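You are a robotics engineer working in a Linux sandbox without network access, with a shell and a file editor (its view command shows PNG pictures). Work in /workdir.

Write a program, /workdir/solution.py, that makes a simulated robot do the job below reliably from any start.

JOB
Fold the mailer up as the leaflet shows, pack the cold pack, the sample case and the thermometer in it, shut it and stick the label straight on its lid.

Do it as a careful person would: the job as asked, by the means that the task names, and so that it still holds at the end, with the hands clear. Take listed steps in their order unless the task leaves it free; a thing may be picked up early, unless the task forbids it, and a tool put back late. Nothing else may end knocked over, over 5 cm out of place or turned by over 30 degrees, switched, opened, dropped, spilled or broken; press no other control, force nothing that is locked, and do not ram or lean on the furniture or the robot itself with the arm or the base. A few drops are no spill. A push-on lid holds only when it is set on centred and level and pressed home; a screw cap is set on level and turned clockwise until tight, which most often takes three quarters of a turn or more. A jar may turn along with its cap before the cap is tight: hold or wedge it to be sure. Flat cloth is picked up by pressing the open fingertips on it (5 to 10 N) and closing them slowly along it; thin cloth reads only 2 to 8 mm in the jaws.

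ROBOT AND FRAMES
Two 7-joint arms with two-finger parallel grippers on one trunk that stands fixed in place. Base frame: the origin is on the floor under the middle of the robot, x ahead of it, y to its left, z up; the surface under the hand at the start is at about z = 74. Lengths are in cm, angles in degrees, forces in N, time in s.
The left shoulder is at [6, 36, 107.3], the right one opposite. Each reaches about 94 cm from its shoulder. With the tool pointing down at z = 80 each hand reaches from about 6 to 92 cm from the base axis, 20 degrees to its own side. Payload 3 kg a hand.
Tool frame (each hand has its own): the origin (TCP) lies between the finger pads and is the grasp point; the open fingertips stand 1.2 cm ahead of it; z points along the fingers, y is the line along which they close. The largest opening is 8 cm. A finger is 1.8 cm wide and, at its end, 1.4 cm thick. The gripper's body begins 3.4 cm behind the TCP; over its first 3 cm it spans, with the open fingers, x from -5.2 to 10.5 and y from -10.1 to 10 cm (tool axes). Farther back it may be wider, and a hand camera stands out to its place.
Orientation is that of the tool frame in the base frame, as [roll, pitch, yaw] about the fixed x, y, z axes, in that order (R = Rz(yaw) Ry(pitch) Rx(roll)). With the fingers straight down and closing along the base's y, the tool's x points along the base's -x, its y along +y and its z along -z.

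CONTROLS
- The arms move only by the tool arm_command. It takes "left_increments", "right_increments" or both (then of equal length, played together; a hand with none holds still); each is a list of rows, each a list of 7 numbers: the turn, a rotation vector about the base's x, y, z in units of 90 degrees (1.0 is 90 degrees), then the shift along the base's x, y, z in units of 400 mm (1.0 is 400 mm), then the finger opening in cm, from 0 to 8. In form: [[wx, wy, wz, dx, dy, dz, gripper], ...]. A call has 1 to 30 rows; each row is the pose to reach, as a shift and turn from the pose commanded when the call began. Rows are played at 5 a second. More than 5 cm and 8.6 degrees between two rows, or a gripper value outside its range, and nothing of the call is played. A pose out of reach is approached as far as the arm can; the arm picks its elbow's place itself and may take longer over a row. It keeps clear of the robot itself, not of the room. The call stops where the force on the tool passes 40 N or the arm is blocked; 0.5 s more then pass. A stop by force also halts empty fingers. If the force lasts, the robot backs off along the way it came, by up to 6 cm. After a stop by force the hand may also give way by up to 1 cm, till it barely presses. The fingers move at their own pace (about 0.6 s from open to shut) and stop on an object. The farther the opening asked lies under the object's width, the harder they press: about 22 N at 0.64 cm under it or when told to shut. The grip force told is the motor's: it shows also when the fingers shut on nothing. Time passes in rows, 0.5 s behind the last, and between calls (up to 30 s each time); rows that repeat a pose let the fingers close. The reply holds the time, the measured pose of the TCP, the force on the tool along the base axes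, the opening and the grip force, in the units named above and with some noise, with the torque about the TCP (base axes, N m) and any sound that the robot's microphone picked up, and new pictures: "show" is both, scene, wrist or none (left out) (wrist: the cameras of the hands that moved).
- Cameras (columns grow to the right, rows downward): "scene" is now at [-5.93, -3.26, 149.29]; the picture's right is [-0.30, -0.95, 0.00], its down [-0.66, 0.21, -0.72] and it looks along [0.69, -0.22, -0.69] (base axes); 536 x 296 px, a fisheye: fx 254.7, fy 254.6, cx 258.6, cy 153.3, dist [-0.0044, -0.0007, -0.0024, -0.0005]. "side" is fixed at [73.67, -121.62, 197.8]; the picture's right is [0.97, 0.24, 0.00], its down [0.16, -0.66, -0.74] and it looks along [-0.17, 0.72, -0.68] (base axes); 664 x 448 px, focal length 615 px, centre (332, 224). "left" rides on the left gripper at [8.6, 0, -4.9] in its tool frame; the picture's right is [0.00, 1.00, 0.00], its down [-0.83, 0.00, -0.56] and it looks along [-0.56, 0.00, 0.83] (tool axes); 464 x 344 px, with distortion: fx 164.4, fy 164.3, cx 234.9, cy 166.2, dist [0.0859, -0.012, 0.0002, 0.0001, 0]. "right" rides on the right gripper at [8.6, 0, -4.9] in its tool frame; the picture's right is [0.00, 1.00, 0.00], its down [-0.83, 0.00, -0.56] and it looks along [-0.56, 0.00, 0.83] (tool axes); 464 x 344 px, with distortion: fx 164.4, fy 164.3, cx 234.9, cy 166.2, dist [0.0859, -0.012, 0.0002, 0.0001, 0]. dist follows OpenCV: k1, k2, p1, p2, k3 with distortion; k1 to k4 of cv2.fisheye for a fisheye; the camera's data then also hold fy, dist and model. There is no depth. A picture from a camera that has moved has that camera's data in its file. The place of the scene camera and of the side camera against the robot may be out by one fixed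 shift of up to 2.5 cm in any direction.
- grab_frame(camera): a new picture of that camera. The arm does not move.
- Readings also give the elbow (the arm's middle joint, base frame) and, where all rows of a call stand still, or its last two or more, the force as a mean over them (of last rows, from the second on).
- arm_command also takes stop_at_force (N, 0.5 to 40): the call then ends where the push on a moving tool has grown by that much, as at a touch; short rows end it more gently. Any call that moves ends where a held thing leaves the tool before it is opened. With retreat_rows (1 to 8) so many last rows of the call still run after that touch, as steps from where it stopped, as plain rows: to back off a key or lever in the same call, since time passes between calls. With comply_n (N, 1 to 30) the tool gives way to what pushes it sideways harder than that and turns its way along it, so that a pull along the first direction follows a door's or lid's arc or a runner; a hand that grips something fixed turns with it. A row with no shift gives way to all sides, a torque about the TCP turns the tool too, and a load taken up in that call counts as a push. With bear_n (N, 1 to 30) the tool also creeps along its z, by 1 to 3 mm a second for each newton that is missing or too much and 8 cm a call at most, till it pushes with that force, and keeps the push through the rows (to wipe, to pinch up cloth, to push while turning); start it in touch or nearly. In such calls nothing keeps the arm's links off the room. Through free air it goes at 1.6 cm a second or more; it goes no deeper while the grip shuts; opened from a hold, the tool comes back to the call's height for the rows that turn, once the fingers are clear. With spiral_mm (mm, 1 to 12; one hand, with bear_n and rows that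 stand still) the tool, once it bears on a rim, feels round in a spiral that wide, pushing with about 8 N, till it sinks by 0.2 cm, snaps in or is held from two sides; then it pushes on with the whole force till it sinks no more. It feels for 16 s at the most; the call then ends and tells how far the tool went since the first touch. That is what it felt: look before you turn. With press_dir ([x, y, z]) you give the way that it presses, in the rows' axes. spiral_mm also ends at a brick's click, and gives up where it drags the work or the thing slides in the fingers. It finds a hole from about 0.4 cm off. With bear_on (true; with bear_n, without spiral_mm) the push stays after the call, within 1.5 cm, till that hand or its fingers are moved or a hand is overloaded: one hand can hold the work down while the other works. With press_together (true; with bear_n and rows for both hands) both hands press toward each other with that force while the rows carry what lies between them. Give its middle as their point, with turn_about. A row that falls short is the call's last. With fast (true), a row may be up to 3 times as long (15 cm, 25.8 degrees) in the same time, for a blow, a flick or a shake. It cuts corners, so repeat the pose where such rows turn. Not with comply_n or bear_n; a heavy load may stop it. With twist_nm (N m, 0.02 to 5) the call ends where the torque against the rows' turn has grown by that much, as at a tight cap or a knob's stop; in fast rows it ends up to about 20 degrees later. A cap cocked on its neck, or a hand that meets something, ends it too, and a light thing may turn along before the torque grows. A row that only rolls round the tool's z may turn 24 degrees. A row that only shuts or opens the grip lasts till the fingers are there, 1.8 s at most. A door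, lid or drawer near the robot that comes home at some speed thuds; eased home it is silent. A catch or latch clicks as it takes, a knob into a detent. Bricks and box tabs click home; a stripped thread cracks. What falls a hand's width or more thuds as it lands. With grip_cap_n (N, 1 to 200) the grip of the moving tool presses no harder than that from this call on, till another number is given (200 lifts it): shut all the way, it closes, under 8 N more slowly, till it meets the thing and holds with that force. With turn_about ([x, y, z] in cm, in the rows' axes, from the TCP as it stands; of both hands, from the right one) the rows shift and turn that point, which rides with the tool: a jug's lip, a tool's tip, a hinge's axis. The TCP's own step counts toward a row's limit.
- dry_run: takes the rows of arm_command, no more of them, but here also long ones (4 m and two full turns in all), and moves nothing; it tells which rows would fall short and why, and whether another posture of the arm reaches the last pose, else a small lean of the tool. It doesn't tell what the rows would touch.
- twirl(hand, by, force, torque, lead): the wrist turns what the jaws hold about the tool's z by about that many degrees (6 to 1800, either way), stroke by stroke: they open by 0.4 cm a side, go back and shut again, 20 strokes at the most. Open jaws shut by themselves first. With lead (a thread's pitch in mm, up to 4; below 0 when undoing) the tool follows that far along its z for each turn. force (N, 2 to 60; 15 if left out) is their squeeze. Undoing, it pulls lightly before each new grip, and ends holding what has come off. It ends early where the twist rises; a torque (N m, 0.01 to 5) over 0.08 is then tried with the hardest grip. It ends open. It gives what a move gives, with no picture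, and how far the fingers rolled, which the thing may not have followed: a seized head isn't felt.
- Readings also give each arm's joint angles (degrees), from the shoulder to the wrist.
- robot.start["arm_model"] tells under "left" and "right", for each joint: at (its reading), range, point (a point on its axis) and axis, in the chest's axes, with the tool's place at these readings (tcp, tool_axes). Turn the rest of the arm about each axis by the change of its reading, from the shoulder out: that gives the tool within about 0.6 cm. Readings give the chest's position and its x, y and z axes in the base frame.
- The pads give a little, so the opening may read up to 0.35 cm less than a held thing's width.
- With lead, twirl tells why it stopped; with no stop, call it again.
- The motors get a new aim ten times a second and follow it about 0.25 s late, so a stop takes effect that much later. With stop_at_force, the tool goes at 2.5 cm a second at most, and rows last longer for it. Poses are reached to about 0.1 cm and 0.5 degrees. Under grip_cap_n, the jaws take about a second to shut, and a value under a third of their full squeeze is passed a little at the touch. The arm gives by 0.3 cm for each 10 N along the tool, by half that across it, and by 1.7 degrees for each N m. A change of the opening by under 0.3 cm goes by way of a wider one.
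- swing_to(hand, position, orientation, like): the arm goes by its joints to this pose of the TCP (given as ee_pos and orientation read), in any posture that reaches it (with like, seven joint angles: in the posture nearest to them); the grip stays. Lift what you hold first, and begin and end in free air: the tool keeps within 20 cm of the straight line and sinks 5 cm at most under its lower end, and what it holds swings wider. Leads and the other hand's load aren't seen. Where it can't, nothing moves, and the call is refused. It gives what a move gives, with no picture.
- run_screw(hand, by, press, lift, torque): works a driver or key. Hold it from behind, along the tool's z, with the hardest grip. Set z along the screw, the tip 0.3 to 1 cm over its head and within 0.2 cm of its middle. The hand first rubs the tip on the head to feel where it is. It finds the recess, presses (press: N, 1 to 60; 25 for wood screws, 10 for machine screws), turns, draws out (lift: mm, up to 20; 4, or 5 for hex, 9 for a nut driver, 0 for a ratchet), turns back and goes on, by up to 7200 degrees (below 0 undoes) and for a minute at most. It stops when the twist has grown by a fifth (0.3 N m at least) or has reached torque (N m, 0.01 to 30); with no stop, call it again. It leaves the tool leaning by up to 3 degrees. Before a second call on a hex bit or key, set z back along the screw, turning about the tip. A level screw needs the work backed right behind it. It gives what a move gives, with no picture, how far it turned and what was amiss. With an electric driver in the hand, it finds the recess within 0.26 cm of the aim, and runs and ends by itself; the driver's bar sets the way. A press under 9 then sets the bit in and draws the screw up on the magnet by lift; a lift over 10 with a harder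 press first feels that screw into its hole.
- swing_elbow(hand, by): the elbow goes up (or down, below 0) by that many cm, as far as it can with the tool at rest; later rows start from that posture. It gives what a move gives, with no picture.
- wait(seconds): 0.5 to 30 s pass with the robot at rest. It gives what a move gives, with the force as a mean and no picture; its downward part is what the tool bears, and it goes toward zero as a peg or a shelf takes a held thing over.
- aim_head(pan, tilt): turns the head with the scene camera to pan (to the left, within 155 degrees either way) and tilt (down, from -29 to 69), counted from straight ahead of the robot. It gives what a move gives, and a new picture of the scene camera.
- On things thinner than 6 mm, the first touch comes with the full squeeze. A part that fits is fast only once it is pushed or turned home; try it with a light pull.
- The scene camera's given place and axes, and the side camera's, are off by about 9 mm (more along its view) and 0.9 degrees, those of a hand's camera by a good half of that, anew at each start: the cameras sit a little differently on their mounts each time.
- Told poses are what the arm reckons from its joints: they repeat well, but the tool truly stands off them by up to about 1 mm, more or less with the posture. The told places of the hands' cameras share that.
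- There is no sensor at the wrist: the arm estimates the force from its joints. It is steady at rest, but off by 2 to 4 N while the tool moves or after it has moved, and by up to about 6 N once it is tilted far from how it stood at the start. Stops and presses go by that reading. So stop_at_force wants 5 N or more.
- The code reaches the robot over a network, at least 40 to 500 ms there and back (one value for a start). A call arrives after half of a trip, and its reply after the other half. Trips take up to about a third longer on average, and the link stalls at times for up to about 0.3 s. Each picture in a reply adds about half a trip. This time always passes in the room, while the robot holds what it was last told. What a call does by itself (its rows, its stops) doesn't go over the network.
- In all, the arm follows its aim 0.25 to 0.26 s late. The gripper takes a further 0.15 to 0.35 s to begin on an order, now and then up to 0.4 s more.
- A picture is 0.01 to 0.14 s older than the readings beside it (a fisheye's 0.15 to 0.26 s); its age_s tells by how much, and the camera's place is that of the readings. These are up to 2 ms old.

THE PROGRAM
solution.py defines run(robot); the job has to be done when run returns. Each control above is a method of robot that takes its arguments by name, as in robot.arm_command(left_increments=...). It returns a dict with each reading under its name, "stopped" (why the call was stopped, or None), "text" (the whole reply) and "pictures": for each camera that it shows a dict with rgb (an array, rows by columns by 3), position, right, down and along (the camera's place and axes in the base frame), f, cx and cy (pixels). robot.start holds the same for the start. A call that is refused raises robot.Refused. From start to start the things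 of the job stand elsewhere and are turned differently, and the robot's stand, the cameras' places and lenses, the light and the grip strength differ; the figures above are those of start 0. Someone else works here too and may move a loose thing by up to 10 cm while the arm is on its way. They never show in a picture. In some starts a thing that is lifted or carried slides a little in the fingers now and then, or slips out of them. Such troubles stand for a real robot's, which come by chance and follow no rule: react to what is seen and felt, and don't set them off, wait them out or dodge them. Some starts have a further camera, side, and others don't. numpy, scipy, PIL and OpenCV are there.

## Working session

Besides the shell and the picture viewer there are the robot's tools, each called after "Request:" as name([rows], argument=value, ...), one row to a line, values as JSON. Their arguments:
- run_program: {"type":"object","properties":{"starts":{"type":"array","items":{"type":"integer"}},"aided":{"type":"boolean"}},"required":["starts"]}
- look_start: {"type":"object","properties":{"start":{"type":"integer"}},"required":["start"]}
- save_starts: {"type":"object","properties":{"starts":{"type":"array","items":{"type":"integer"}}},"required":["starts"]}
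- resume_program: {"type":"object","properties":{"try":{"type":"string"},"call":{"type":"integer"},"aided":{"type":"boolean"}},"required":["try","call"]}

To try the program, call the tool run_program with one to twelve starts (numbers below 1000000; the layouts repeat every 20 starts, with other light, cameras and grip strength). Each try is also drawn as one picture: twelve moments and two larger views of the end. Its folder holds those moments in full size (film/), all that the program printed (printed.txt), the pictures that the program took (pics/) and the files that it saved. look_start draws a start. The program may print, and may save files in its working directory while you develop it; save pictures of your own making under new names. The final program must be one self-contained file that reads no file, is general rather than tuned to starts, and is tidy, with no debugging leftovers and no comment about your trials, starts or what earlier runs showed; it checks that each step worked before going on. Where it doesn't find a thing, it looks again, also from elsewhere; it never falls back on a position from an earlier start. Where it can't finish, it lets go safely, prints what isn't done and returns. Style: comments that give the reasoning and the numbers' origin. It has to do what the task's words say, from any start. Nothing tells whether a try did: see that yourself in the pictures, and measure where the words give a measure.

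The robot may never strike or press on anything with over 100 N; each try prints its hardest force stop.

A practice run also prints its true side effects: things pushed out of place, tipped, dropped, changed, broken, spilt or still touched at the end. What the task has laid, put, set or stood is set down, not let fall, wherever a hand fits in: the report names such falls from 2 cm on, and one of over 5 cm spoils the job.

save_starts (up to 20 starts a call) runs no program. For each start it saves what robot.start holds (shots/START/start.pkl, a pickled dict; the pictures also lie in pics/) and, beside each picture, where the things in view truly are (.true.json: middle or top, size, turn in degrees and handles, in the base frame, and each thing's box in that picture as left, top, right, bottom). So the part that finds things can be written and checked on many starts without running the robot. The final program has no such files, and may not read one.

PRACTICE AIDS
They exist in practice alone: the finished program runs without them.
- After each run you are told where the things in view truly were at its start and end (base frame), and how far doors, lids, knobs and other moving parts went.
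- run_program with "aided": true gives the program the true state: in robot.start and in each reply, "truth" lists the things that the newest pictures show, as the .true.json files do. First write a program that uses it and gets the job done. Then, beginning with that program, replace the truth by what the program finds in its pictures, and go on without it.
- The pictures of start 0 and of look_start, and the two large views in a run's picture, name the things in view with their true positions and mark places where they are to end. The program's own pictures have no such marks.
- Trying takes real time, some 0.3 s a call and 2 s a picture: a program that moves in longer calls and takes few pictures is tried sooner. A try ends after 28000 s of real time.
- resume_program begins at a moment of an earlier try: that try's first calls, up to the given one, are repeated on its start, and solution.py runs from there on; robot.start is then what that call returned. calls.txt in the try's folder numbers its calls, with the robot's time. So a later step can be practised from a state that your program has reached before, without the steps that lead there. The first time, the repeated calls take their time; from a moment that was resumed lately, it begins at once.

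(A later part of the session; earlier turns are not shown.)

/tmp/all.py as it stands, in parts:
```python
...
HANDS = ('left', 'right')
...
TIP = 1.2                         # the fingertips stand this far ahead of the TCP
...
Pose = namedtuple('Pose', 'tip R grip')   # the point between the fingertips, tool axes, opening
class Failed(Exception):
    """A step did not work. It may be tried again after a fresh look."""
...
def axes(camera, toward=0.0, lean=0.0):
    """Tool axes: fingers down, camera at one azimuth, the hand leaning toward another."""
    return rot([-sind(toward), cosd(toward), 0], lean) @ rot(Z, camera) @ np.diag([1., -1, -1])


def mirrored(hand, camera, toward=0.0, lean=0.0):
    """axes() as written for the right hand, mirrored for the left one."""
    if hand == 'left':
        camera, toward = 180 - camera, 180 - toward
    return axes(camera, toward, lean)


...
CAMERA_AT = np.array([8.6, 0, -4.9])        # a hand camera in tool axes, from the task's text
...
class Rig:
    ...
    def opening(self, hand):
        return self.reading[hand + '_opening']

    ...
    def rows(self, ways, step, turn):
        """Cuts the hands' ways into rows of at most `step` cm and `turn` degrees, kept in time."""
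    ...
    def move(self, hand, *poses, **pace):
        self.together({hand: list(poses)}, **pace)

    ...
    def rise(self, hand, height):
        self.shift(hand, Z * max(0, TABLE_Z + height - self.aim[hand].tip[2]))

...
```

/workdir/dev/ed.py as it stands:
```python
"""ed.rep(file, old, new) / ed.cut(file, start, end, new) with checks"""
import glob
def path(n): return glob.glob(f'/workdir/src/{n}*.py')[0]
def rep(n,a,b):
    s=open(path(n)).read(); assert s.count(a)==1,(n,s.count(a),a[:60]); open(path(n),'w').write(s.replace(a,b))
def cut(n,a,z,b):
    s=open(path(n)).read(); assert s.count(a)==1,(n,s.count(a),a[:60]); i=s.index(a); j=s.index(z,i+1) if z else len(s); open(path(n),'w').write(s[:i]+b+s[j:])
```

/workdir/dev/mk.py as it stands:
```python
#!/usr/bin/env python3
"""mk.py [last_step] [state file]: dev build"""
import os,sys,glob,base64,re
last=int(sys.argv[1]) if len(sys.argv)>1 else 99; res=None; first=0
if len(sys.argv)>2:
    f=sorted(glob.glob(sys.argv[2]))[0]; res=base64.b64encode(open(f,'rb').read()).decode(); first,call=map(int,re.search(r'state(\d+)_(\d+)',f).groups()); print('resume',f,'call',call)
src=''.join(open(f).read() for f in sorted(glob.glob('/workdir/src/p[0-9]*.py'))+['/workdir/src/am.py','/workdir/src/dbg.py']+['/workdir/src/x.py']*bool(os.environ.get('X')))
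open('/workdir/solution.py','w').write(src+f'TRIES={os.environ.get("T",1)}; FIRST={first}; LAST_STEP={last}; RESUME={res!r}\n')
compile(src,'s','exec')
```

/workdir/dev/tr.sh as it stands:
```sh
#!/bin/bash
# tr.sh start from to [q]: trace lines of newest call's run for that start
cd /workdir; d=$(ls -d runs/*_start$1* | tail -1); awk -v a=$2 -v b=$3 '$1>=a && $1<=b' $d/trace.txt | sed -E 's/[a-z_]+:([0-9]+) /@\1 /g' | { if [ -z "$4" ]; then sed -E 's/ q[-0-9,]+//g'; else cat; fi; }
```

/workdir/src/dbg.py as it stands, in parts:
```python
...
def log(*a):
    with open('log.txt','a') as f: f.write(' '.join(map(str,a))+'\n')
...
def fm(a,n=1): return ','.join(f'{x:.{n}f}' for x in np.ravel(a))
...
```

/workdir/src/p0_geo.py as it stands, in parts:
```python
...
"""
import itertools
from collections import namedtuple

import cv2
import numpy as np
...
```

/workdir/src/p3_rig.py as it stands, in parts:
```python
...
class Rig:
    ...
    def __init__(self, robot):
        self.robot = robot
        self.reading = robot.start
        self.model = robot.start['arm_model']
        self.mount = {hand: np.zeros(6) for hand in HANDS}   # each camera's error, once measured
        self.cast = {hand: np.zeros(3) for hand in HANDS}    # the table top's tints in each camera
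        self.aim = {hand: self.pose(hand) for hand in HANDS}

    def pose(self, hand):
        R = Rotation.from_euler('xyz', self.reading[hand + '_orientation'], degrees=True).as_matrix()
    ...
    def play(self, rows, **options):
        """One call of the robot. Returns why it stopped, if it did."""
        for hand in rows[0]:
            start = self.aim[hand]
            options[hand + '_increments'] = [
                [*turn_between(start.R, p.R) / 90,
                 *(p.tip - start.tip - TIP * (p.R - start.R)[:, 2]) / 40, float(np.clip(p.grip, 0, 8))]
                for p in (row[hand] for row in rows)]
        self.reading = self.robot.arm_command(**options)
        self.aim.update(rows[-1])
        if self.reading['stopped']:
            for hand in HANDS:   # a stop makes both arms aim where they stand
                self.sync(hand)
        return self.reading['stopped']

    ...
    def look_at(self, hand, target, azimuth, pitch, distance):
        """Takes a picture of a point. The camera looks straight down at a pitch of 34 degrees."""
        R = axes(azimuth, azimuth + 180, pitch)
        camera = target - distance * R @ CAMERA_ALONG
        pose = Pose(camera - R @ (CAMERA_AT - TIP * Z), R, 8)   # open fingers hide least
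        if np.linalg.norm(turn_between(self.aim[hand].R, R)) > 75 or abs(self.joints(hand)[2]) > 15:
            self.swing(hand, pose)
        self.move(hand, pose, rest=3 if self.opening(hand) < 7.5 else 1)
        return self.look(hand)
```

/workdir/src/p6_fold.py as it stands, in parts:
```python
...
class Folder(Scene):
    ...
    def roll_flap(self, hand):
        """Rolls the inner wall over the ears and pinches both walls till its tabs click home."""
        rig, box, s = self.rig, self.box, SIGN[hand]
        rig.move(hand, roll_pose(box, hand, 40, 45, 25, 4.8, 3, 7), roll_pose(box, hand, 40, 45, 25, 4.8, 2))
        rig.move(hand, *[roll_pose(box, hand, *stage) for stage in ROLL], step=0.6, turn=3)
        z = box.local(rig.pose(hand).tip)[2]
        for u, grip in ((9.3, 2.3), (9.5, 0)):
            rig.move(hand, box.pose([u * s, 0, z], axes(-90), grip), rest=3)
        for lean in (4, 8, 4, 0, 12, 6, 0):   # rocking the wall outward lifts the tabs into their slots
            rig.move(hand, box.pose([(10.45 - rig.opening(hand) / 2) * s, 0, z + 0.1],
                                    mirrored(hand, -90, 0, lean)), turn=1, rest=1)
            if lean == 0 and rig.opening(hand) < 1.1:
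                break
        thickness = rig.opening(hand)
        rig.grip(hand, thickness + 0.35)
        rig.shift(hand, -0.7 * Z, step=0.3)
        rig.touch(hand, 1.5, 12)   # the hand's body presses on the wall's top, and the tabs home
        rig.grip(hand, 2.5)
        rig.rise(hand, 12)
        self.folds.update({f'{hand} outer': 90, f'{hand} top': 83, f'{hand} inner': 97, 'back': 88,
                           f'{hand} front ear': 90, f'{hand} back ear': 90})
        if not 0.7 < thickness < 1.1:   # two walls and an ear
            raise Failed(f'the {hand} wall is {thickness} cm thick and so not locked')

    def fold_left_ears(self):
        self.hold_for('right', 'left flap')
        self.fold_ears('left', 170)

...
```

View /workdir/pics/m.png

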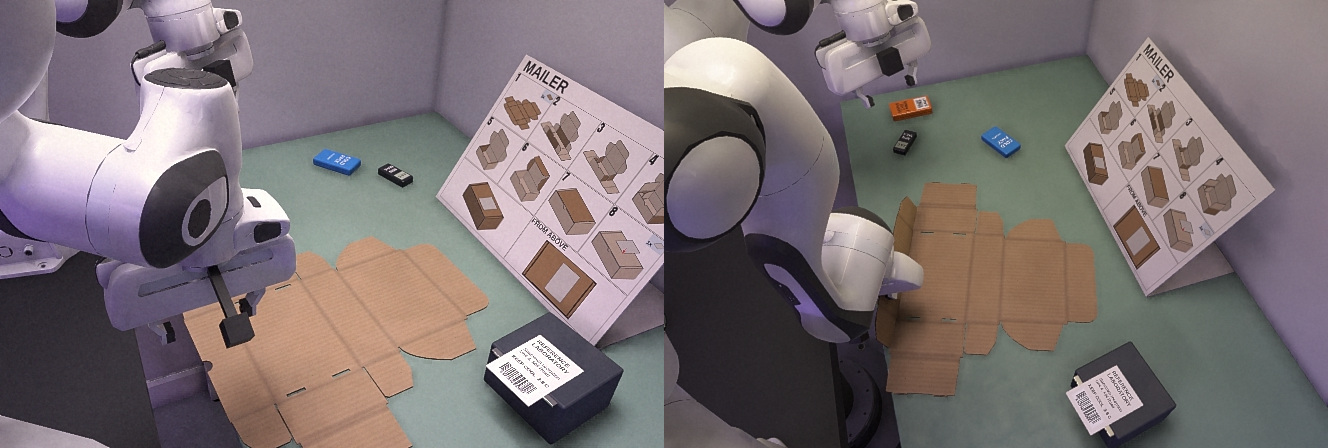

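```bash
cd /workdir; dev/tr.sh 22 192 222; echo; dev/tr.sh 29 174 197; echo; dev/tr.sh 29 238 260
```

```text
192 @1215 @1012 l:41.62,4.20,78.89 f2,-0,2 o0.26 r:42.60,-21.94,99.15 f-1,1,3 o8.01
193 @1217 l:41.62,4.15,78.89 f1,-0,2 o0.26 r:51.61,-15.38,82.81 f-3,2,4 o1.17
194 @1218 l:41.62,4.17,78.89 f1,0,2 o0.26 r:48.16,-15.37,80.53 f-2,2,6 o1.14
195 @1219 l:41.65,4.16,78.88 f2,0,1 o0.26 r:48.09,-15.38,80.35 f-2,0,15 o1.12
196 @1220 @1007 l:41.61,4.18,78.88 f0,0,-1 o3.98 r:48.12,-15.47,80.31 f-1,-0,14 o1.09
197 @1220 @1008 l:41.56,5.05,84.77 f1,1,-1 o3.98 r:48.13,-15.47,80.30 f0,-1,13 o1.09
198 @1220 @1009 l:41.55,4.98,91.20 f1,1,-0 o3.98 r:48.12,-15.48,80.31 f-1,-1,13 o1.09
199 @953 @940 l:42.54,15.98,99.11 f-0,0,-1 o3.98 r:48.12,-15.45,80.31 f-2,-1,14 o1.09
200 @953 @940 l:42.54,15.97,99.12 f0,0,-1 o7.98 r:48.12,-15.48,80.31 f-3,-1,13 o1.09
202 @1223 @1178 l:47.98,22.09,81.37 f1,1,-1 o3.98 r:48.11,-15.47,80.31 f-3,0,14 o1.09
203 @1223 @1179 l:47.97,6.60,82.10 f1,0,1 o4.16 r:48.10,-15.44,80.30 f-2,0,13 o1.09
204 @1223 @1179 l:47.93,5.79,78.39 f1,2,-0 o3.2 r:48.09,-15.46,80.47 f-2,3,7 o1.14
205 @1223 @1179 l:47.98,5.81,78.38 f1,2,-0 o3.2 r:48.05,-15.33,80.25 f-2,2,13 o1.14
206 @1223 @1182 l:48.03,6.11,78.50 f2,-2,-1 o2.39 r:48.04,-15.31,80.23 f-3,2,12 o1.14
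207 @1223 @1182 l:48.02,6.52,78.46 f2,3,0 o0.91 r:48.08,-15.30,80.24 f-2,2,12 o1.14
208 @1223 @1184 l:47.96,6.93,78.42 f1,-1,-2 o0.91 r:48.05,-15.25,80.20 f-3,2,12 o1.14
209 @1223 @1184 l:48.02,7.06,78.48 f-1,0,-3 o1.01 r:48.06,-15.27,80.19 f-2,2,11 o1.14
210 @1223 @1184 l:48.05,7.01,78.56 f1,3,-0 o0.94 r:48.04,-15.29,80.18 f-2,2,11 o1.14
211 @1223 @1184 l:48.01,6.92,78.72 f0,5,1 o0.91 r:48.03,-15.30,80.17 f-2,1,11 o1.14
212 @1223 @1189 l:47.98,6.93,78.77 f2,0,0 o1.17 r:48.03,-15.29,80.16 f-2,1,10 o1.14
213 @1223 @1190 l:47.99,6.88,77.94 f1,-1,1 o1.25 r:48.05,-15.27,80.18 f-2,1,11 o1.14
214 @1223 @1191 l:48.01,6.89,77.46 f-0,1,1 o1.25 r:48.03,-15.26,80.28 f-2,1,4 o1.17
215 @1223 @1192 l:48.03,6.85,77.49 f0,-2,0 o2.47 r:48.03,-15.26,80.28 f-2,1,5 o1.14
216 @1223 @1193 l:47.99,6.90,87.13 f1,-0,-1 o2.5 r:48.04,-15.29,80.18 f-2,2,2 o1.17
217 @1224 l:48.02,6.91,87.10 f1,1,-0 o2.5 r:47.89,-21.37,90.56 f-1,2,2 o1.17
218 @953 @940 l:42.55,15.92,99.15 f0,-1,-1 o2.47 r:47.91,-21.32,90.53 f-2,2,3 o1.17
219 @953 @940 l:42.54,15.89,99.14 f0,0,-1 o7.98 r:47.92,-21.33,90.53 f-2,2,3 o1.17
221 @953 @940 l:46.90,17.14,106.55 f1,1,-0 o7.98 r:47.92,-21.34,90.54 f-2,3,3 o1.17

174 @1218 l:41.66,6.13,78.92 f1,0,5 o0.28 r:48.14,-13.36,80.48 f-1,-0,4 o1.23
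175 @1219 l:41.70,6.13,78.92 f2,1,5 o0.28 r:48.07,-13.37,80.34 f-0,-2,13 o1.19
176 @1220 @1007 l:41.67,6.13,79.05 f0,1,0 o3.95 r:48.12,-13.43,80.26 f-1,-3,13 o1.15
177 @1220 @1008 l:41.58,7.04,84.71 f-0,-1,0 o3.95 r:48.12,-13.43,80.25 f0,-3,11 o1.15
178 @1220 @1009 l:41.56,7.02,91.16 f1,-0,0 o3.95 r:48.13,-13.44,80.25 f-0,-2,11 o1.15
179 @953 @940 l:42.50,17.98,99.15 f1,1,1 o3.95 r:48.12,-13.44,80.25 f-0,-4,10 o1.15
180 @953 @940 l:42.55,17.99,99.18 f1,0,0 o7.98 r:48.12,-13.44,80.25 f-1,-3,12 o1.15
182 @1223 @1178 l:48.15,24.28,81.28 f0,1,2 o3.95 r:48.11,-13.44,80.25 f1,-1,12 o1.15
183 @1223 @1179 l:48.05,8.79,82.08 f1,4,3 o4.72 r:48.11,-13.41,80.24 f-1,-2,12 o1.19
184 @1223 @1179 l:48.10,7.95,78.42 f-1,1,3 o3.11 r:48.09,-13.40,80.26 f-0,-0,11 o1.19
185 @1223 @1182 l:48.10,8.37,78.43 f0,-1,-1 o2.34 r:48.11,-13.42,80.27 f0,-2,12 o1.19
186 @1223 @1182 l:48.09,8.69,78.61 f0,2,4 o1.75 r:48.09,-13.40,80.23 f0,-1,11 o1.19
187 @1223 @1184 l:48.13,8.98,78.55 f1,7,3 o1.26 r:48.10,-13.40,80.24 f0,-1,12 o1.19
188 @1223 @1184 l:48.05,9.13,78.58 f0,-2,4 o1.05 r:48.11,-13.38,80.26 f-0,-2,12 o1.23
189 @1223 @1184 l:48.04,9.12,78.54 f1,-0,5 o0.94 r:48.08,-13.39,80.23 f-2,-2,11 o1.19
190 @1223 @1184 l:48.08,9.14,78.56 f-2,2,0 o0.91 r:48.07,-13.39,80.22 f-2,-2,10 o1.19
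191 @1223 @1189 l:48.08,9.14,78.55 f0,1,-1 o1.23 r:48.07,-13.41,80.21 f-2,-3,10 o1.19
192 @1223 @1190 l:48.07,9.08,77.74 f0,0,-0 o1.23 r:48.07,-13.41,80.21 f-1,-2,11 o1.19
193 @1223 @1191 l:48.10,9.07,77.33 f0,1,1 o1.23 r:48.04,-13.44,80.33 f0,0,5 o1.23
194 @1223 @1192 l:48.09,9.07,77.33 f1,0,1 o2.52 r:48.04,-13.43,80.33 f0,0,5 o1.23
195 @1223 @1193 l:48.00,9.15,87.14 f1,-0,1 o2.52 r:48.04,-13.41,80.33 f-0,0,4 o1.23
196 @1224 l:48.04,9.14,87.10 f1,1,0 o2.52 r:48.01,-19.38,90.54 f-1,0,2 o1.26
197 @953 @940 l:42.63,18.14,99.13 f0,0,1 o2.52 r:47.99,-19.39,90.55 f-0,1,2 o1.26

239 @1237 @1178 l:41.61,10.14,78.90 f0,0,4 o0.28 r:48.04,-22.15,81.40 f-0,2,-0 o3.99
240 @1237 @1179 l:41.58,10.18,78.89 f1,3,0 o0.28 r:48.04,-6.65,82.13 f-1,-0,3 o4.17
241 @1237 @1179 l:41.59,10.17,78.90 f-1,2,5 o0.28 r:48.02,-5.85,78.41 f-1,-1,6 o3.25
242 @1237 @1182 l:41.58,10.13,78.90 f-1,4,1 o0.28 r:48.02,-6.34,78.39 f-0,-1,0 o2.38
243 @1237 @1182 l:41.58,10.14,78.90 f0,3,-1 o0.28 r:48.02,-6.33,78.39 f-0,-1,1 o2.38
244 @1237 @1182 l:41.58,10.20,78.90 f-3,5,4 o0.28 r:48.02,-6.49,78.50 f1,-4,1 o1.89
245 @1237 @1184 l:41.61,10.25,78.90 f-1,6,3 o0.28 r:48.04,-6.75,78.57 f2,-7,2 o1.4
246 @1237 @1184 l:41.62,10.22,78.90 f-2,6,5 o0.28 r:48.05,-6.99,78.59 f2,-4,0 o1.15
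247 @1237 @1184 l:41.63,10.18,78.91 f-2,5,3 o0.28 r:48.01,-7.03,78.57 f2,-4,2 o1.01
248 @1237 @1184 l:41.63,10.19,78.91 f-2,5,3 o0.28 r:48.01,-6.98,78.56 f2,-3,0 o0.94
249 @1237 @1189 l:41.63,10.13,78.91 f-2,4,4 o0.28 r:47.99,-6.87,78.57 f1,-3,-0 o1.36
250 @1237 @1190 l:41.61,10.11,78.91 f0,4,0 o0.28 r:47.99,-6.85,78.21 f-2,-4,9 o1.4
251 @1237 @1191 l:41.59,10.11,78.91 f-0,1,-0 o0.28 r:48.02,-6.85,77.36 f-0,-0,0 o1.44
252 @1237 @1192 l:41.60,10.07,78.91 f1,-1,0 o0.28 r:47.94,-6.77,77.36 f-0,1,0 o2.55
253 @1237 @1193 l:41.59,10.10,78.94 f1,0,0 o0.28 r:47.94,-6.85,87.16 f0,-0,-2 o2.55
254 @1238 @1022 l:41.60,10.12,78.94 f0,0,0 o0.28 r:44.85,-30.98,102.16 f0,1,2 o2.55
255 @1238 @1022 l:41.59,10.11,78.94 f0,0,2 o0.28 r:45.00,-31.03,102.19 f-0,0,1 o2.55
256 @1238 @1024 l:41.64,4.18,78.96 f0,1,1 o0.28 r:44.99,-31.02,102.21 f-1,0,0 o2.55
257 @1239 @1007 l:41.62,4.16,78.93 f2,1,1 o3.95 r:45.00,-31.03,102.21 f-2,0,0 o2.55
258 @1239 @1008 l:41.67,4.91,84.85 f0,1,-0 o3.95 r:45.02,-31.03,102.20 f-2,0,0 o2.55
259 @1239 @1009 l:41.56,4.96,91.21 f0,1,-0 o3.95 r:45.01,-31.02,102.20 f-1,1,-0 o2.55
260 @953 @940 l:41.56,4.94,91.17 f0,-1,0 o3.95 r:42.54,-21.99,99.17 f-0,0,1 o7.94
```

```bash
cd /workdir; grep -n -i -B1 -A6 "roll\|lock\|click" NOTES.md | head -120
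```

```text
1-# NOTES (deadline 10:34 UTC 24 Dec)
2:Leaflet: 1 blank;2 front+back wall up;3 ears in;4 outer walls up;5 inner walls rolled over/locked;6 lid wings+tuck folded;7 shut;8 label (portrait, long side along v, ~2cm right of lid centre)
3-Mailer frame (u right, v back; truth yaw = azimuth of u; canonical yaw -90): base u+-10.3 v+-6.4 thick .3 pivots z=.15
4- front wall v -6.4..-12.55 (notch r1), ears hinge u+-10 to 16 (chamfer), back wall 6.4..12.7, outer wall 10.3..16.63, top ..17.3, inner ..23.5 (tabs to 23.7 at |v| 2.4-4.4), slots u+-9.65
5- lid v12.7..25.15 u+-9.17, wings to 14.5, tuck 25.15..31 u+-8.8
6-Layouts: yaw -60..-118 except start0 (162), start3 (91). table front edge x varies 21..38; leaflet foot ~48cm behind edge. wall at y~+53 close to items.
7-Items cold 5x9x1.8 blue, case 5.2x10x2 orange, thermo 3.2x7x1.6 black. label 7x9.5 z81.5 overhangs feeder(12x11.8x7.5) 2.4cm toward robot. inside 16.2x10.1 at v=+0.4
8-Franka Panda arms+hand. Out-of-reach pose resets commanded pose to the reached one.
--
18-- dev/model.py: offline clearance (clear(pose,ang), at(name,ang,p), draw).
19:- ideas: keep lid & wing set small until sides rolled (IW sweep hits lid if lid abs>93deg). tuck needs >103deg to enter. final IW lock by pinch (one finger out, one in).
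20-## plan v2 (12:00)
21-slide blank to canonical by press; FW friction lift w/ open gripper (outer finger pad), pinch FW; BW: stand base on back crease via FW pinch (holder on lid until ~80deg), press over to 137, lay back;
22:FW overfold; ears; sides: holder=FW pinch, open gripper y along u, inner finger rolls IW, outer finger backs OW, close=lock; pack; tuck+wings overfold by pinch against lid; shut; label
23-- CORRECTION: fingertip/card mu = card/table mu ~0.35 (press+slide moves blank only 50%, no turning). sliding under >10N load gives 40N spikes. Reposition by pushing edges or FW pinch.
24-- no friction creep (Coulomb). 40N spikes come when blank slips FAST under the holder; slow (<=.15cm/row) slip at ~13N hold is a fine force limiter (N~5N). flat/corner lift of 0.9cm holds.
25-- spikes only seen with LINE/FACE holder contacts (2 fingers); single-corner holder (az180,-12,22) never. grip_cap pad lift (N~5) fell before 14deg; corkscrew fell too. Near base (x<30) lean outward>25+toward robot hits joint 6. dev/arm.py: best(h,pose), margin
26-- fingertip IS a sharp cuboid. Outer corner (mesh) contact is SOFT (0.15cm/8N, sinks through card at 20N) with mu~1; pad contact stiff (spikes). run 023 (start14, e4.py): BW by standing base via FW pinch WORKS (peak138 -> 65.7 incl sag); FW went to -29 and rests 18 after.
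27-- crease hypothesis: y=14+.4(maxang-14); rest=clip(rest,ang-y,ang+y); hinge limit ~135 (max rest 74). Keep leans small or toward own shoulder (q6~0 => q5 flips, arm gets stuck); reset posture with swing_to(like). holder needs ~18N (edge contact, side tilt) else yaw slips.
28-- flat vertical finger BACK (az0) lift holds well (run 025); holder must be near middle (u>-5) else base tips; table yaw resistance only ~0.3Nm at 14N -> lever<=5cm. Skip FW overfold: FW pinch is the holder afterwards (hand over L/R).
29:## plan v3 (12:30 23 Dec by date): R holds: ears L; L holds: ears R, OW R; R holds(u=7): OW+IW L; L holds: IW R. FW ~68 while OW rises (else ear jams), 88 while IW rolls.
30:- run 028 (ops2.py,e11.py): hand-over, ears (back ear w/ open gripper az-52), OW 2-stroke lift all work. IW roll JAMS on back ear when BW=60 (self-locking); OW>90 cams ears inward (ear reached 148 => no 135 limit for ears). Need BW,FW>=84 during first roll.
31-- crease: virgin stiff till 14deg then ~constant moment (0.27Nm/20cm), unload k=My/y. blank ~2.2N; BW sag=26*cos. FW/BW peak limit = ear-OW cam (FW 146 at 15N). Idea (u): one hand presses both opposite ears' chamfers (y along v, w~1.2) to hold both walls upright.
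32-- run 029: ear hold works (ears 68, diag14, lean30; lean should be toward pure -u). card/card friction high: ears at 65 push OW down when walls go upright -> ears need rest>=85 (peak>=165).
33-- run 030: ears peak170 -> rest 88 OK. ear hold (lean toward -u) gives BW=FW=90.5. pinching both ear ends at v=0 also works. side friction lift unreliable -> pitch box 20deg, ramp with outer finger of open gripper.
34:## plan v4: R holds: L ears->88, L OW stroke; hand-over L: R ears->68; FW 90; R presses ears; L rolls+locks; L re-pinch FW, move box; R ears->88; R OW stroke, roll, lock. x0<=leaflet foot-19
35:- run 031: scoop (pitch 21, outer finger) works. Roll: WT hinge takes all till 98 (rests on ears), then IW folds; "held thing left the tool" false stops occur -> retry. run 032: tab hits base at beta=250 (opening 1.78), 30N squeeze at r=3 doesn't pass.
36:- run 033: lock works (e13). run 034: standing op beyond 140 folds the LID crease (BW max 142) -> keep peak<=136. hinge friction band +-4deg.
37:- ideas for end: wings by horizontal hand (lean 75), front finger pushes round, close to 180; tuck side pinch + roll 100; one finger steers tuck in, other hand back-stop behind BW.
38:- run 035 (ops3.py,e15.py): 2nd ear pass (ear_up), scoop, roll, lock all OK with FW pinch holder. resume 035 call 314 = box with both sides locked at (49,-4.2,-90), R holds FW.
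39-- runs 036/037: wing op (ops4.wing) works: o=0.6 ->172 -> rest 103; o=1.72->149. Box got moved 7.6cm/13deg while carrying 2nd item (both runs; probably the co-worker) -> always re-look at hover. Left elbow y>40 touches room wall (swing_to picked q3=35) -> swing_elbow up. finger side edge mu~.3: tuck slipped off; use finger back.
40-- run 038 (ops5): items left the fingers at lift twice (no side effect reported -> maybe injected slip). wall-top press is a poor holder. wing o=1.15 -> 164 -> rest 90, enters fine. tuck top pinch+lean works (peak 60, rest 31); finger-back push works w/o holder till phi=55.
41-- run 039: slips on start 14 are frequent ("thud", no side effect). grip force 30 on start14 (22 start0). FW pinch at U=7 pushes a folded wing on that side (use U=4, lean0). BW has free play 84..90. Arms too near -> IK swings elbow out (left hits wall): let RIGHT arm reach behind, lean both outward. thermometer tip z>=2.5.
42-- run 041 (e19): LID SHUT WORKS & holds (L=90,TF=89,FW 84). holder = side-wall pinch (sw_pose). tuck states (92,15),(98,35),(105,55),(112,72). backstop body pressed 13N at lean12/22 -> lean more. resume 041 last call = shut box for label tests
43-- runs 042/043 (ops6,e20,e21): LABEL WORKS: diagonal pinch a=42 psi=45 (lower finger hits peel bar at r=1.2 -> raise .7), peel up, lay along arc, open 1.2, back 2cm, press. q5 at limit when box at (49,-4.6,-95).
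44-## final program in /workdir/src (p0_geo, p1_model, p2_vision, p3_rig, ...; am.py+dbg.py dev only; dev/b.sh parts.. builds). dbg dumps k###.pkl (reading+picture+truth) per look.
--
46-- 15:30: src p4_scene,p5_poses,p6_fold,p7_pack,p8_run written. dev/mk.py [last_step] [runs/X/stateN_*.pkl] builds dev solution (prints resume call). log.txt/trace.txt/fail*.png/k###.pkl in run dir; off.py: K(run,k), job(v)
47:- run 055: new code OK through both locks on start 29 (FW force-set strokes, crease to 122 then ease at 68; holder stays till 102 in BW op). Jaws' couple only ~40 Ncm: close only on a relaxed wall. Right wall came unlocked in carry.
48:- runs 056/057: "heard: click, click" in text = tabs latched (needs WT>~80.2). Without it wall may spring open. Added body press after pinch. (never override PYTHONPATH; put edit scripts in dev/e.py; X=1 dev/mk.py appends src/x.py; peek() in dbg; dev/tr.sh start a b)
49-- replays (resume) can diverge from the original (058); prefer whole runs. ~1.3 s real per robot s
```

```bash
cd /workdir; grep -h "peek\|click" runs/05[678]*/log.txt | cut -c1-150 | head -40; cat src/x.py
```

```text
  peek 235 o1.26 f0,-4,4 RBE=89.6 RFE=89.6 RIW=100.5 ROW=90.0 RWT=72.1 [48.1, 3.2, 74.2]
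  peek 238 o1.05 f-1,0,4 RBE=89.6 RFE=89.6 RIW=110.2 ROW=89.9 RWT=69.8 [48.1, 3.1, 74.2]
  peek 241 o0.94 f0,2,3 RBE=89.6 RFE=89.6 RIW=105.0 ROW=89.8 RWT=75.3 [48.1, 3.1, 74.2]
  peek 244 o0.91 f-1,0,1 RBE=89.6 RFE=89.6 RIW=101.2 ROW=89.8 RWT=79.2 [48.1, 3.1, 74.2]
   TEXT 235 lock_right_side:1237 roll_flap:1184 heard: click, click
  peek 239 before RBE=89.6 RFE=89.6 RIW=97.5 ROW=89.6 RWT=81.8 [48.1, 3.0, 74.2]
  peek 242 z2.040062140999737 o1.23 f-1,-1,2 RBE=89.7 RFE=89.6 RIW=97.3 ROW=89.6 RWT=82.0 [48.1, 3.1, 74.2]
  peek 185 before LBE=58.3 LFE=88.5 LOW=11.5 LWT=2.4 [48.0, -0.5, 74.2]
  peek 188 zNone o0.66 f-0,1,1 LBE=58.4 LFE=88.5 LOW=11.5 LWT=2.4 [48.0, -0.5, 74.2]
_t=Rig.touch
def touch(s,hand,*a,**k):
    peek('before',('side',),hand); r=_t(s,hand,*a,**k); peek(f'z{r} o{s.opening(hand)} f{fm(s.force(hand),0)}',('side',hand),hand); return r
Rig.touch=touch
```

```bash
cd /workdir/dev; cat > e.py <<'E'
from ed import *
rep('p0','import itertools\nfrom collections import namedtuple\n','import itertools\nfrom collections import namedtuple\nfrom contextlib import suppress\n')
rep('p3',"""        self.aim = {hand: self.pose(hand) for hand in HANDS}
""","""        self.aim = {hand: self.pose(hand) for hand in HANDS}
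        self.clicks = 0
""")
rep('p3',"""        self.aim.update(rows[-1])
""","""        self.aim.update(rows[-1])
        self.clicks += self.reading['text'].count('click')
""")
rep('p3',"""        pose = Pose(camera - R @ (CAMERA_AT - TIP * Z), R, 8)   # open fingers hide least
""","""        tip = camera - R @ (CAMERA_AT - TIP * Z)
        # With the wrist under 38 cm from the shoulder, the elbow would swing back toward the wall.
        ahead, aside, _ = tip - 22 * R[:, 2] - self.model[hand]['point'][0]
        tip[0] += max(0, np.sqrt(max(0, 38 ** 2 - aside ** 2)) - ahead)
        pose = Pose(tip, R, 8)   # open fingers hide least
""")
cut('p6',"        for u, grip in ((9.3, 2.3), (9.5, 0)):","    def fold_left_ears","""        both_tabs = rig.clicks + 2
        for u, grip in ((9.3, 2.3), (9.5, 0)):
            rig.move(hand, box.pose([u * s, 0, z], axes(-90), grip), rest=3)

        def rock(lean):
            rig.move(hand, box.pose([(10.45 - rig.opening(hand) / 2) * s, 0, z + 0.1],
                                    mirrored(hand, -90, 0, lean)), turn=1, rest=1)
        # Leaning outward, the jaws lift the tabs over the floor; inward, they push them into their slots.
        for lean in (4, 8, 4, 0, -4, -8, 0, 6, 12, 6, 0, -6, -12):
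            if rig.clicks < both_tabs:
                rock(lean)
        rock(0)
        rig.grip(hand, 2.5)
        rig.rise(hand, 12)
        if rig.clicks < both_tabs:
            self.folds.update({f'{hand} top': 46, f'{hand} inner': 56})
            raise Failed(f'the tabs of the {hand} wall have not clicked')
        self.folds.update({f'{hand} outer': 90, f'{hand} top': 83, f'{hand} inner': 97, 'back': 88,
                           f'{hand} front ear': 90, f'{hand} back ear': 90})

""")
rep('dbg',"""                F=[np""","""                if r['left_elbow'][1]>41.5: log('   ELBOW',COUNT[1],at,fm(r['left_elbow'],0))
                F=[np""")
E
python3 e.py; cd ..; T=2 dev/mk.py
```

```text
(no output)
```

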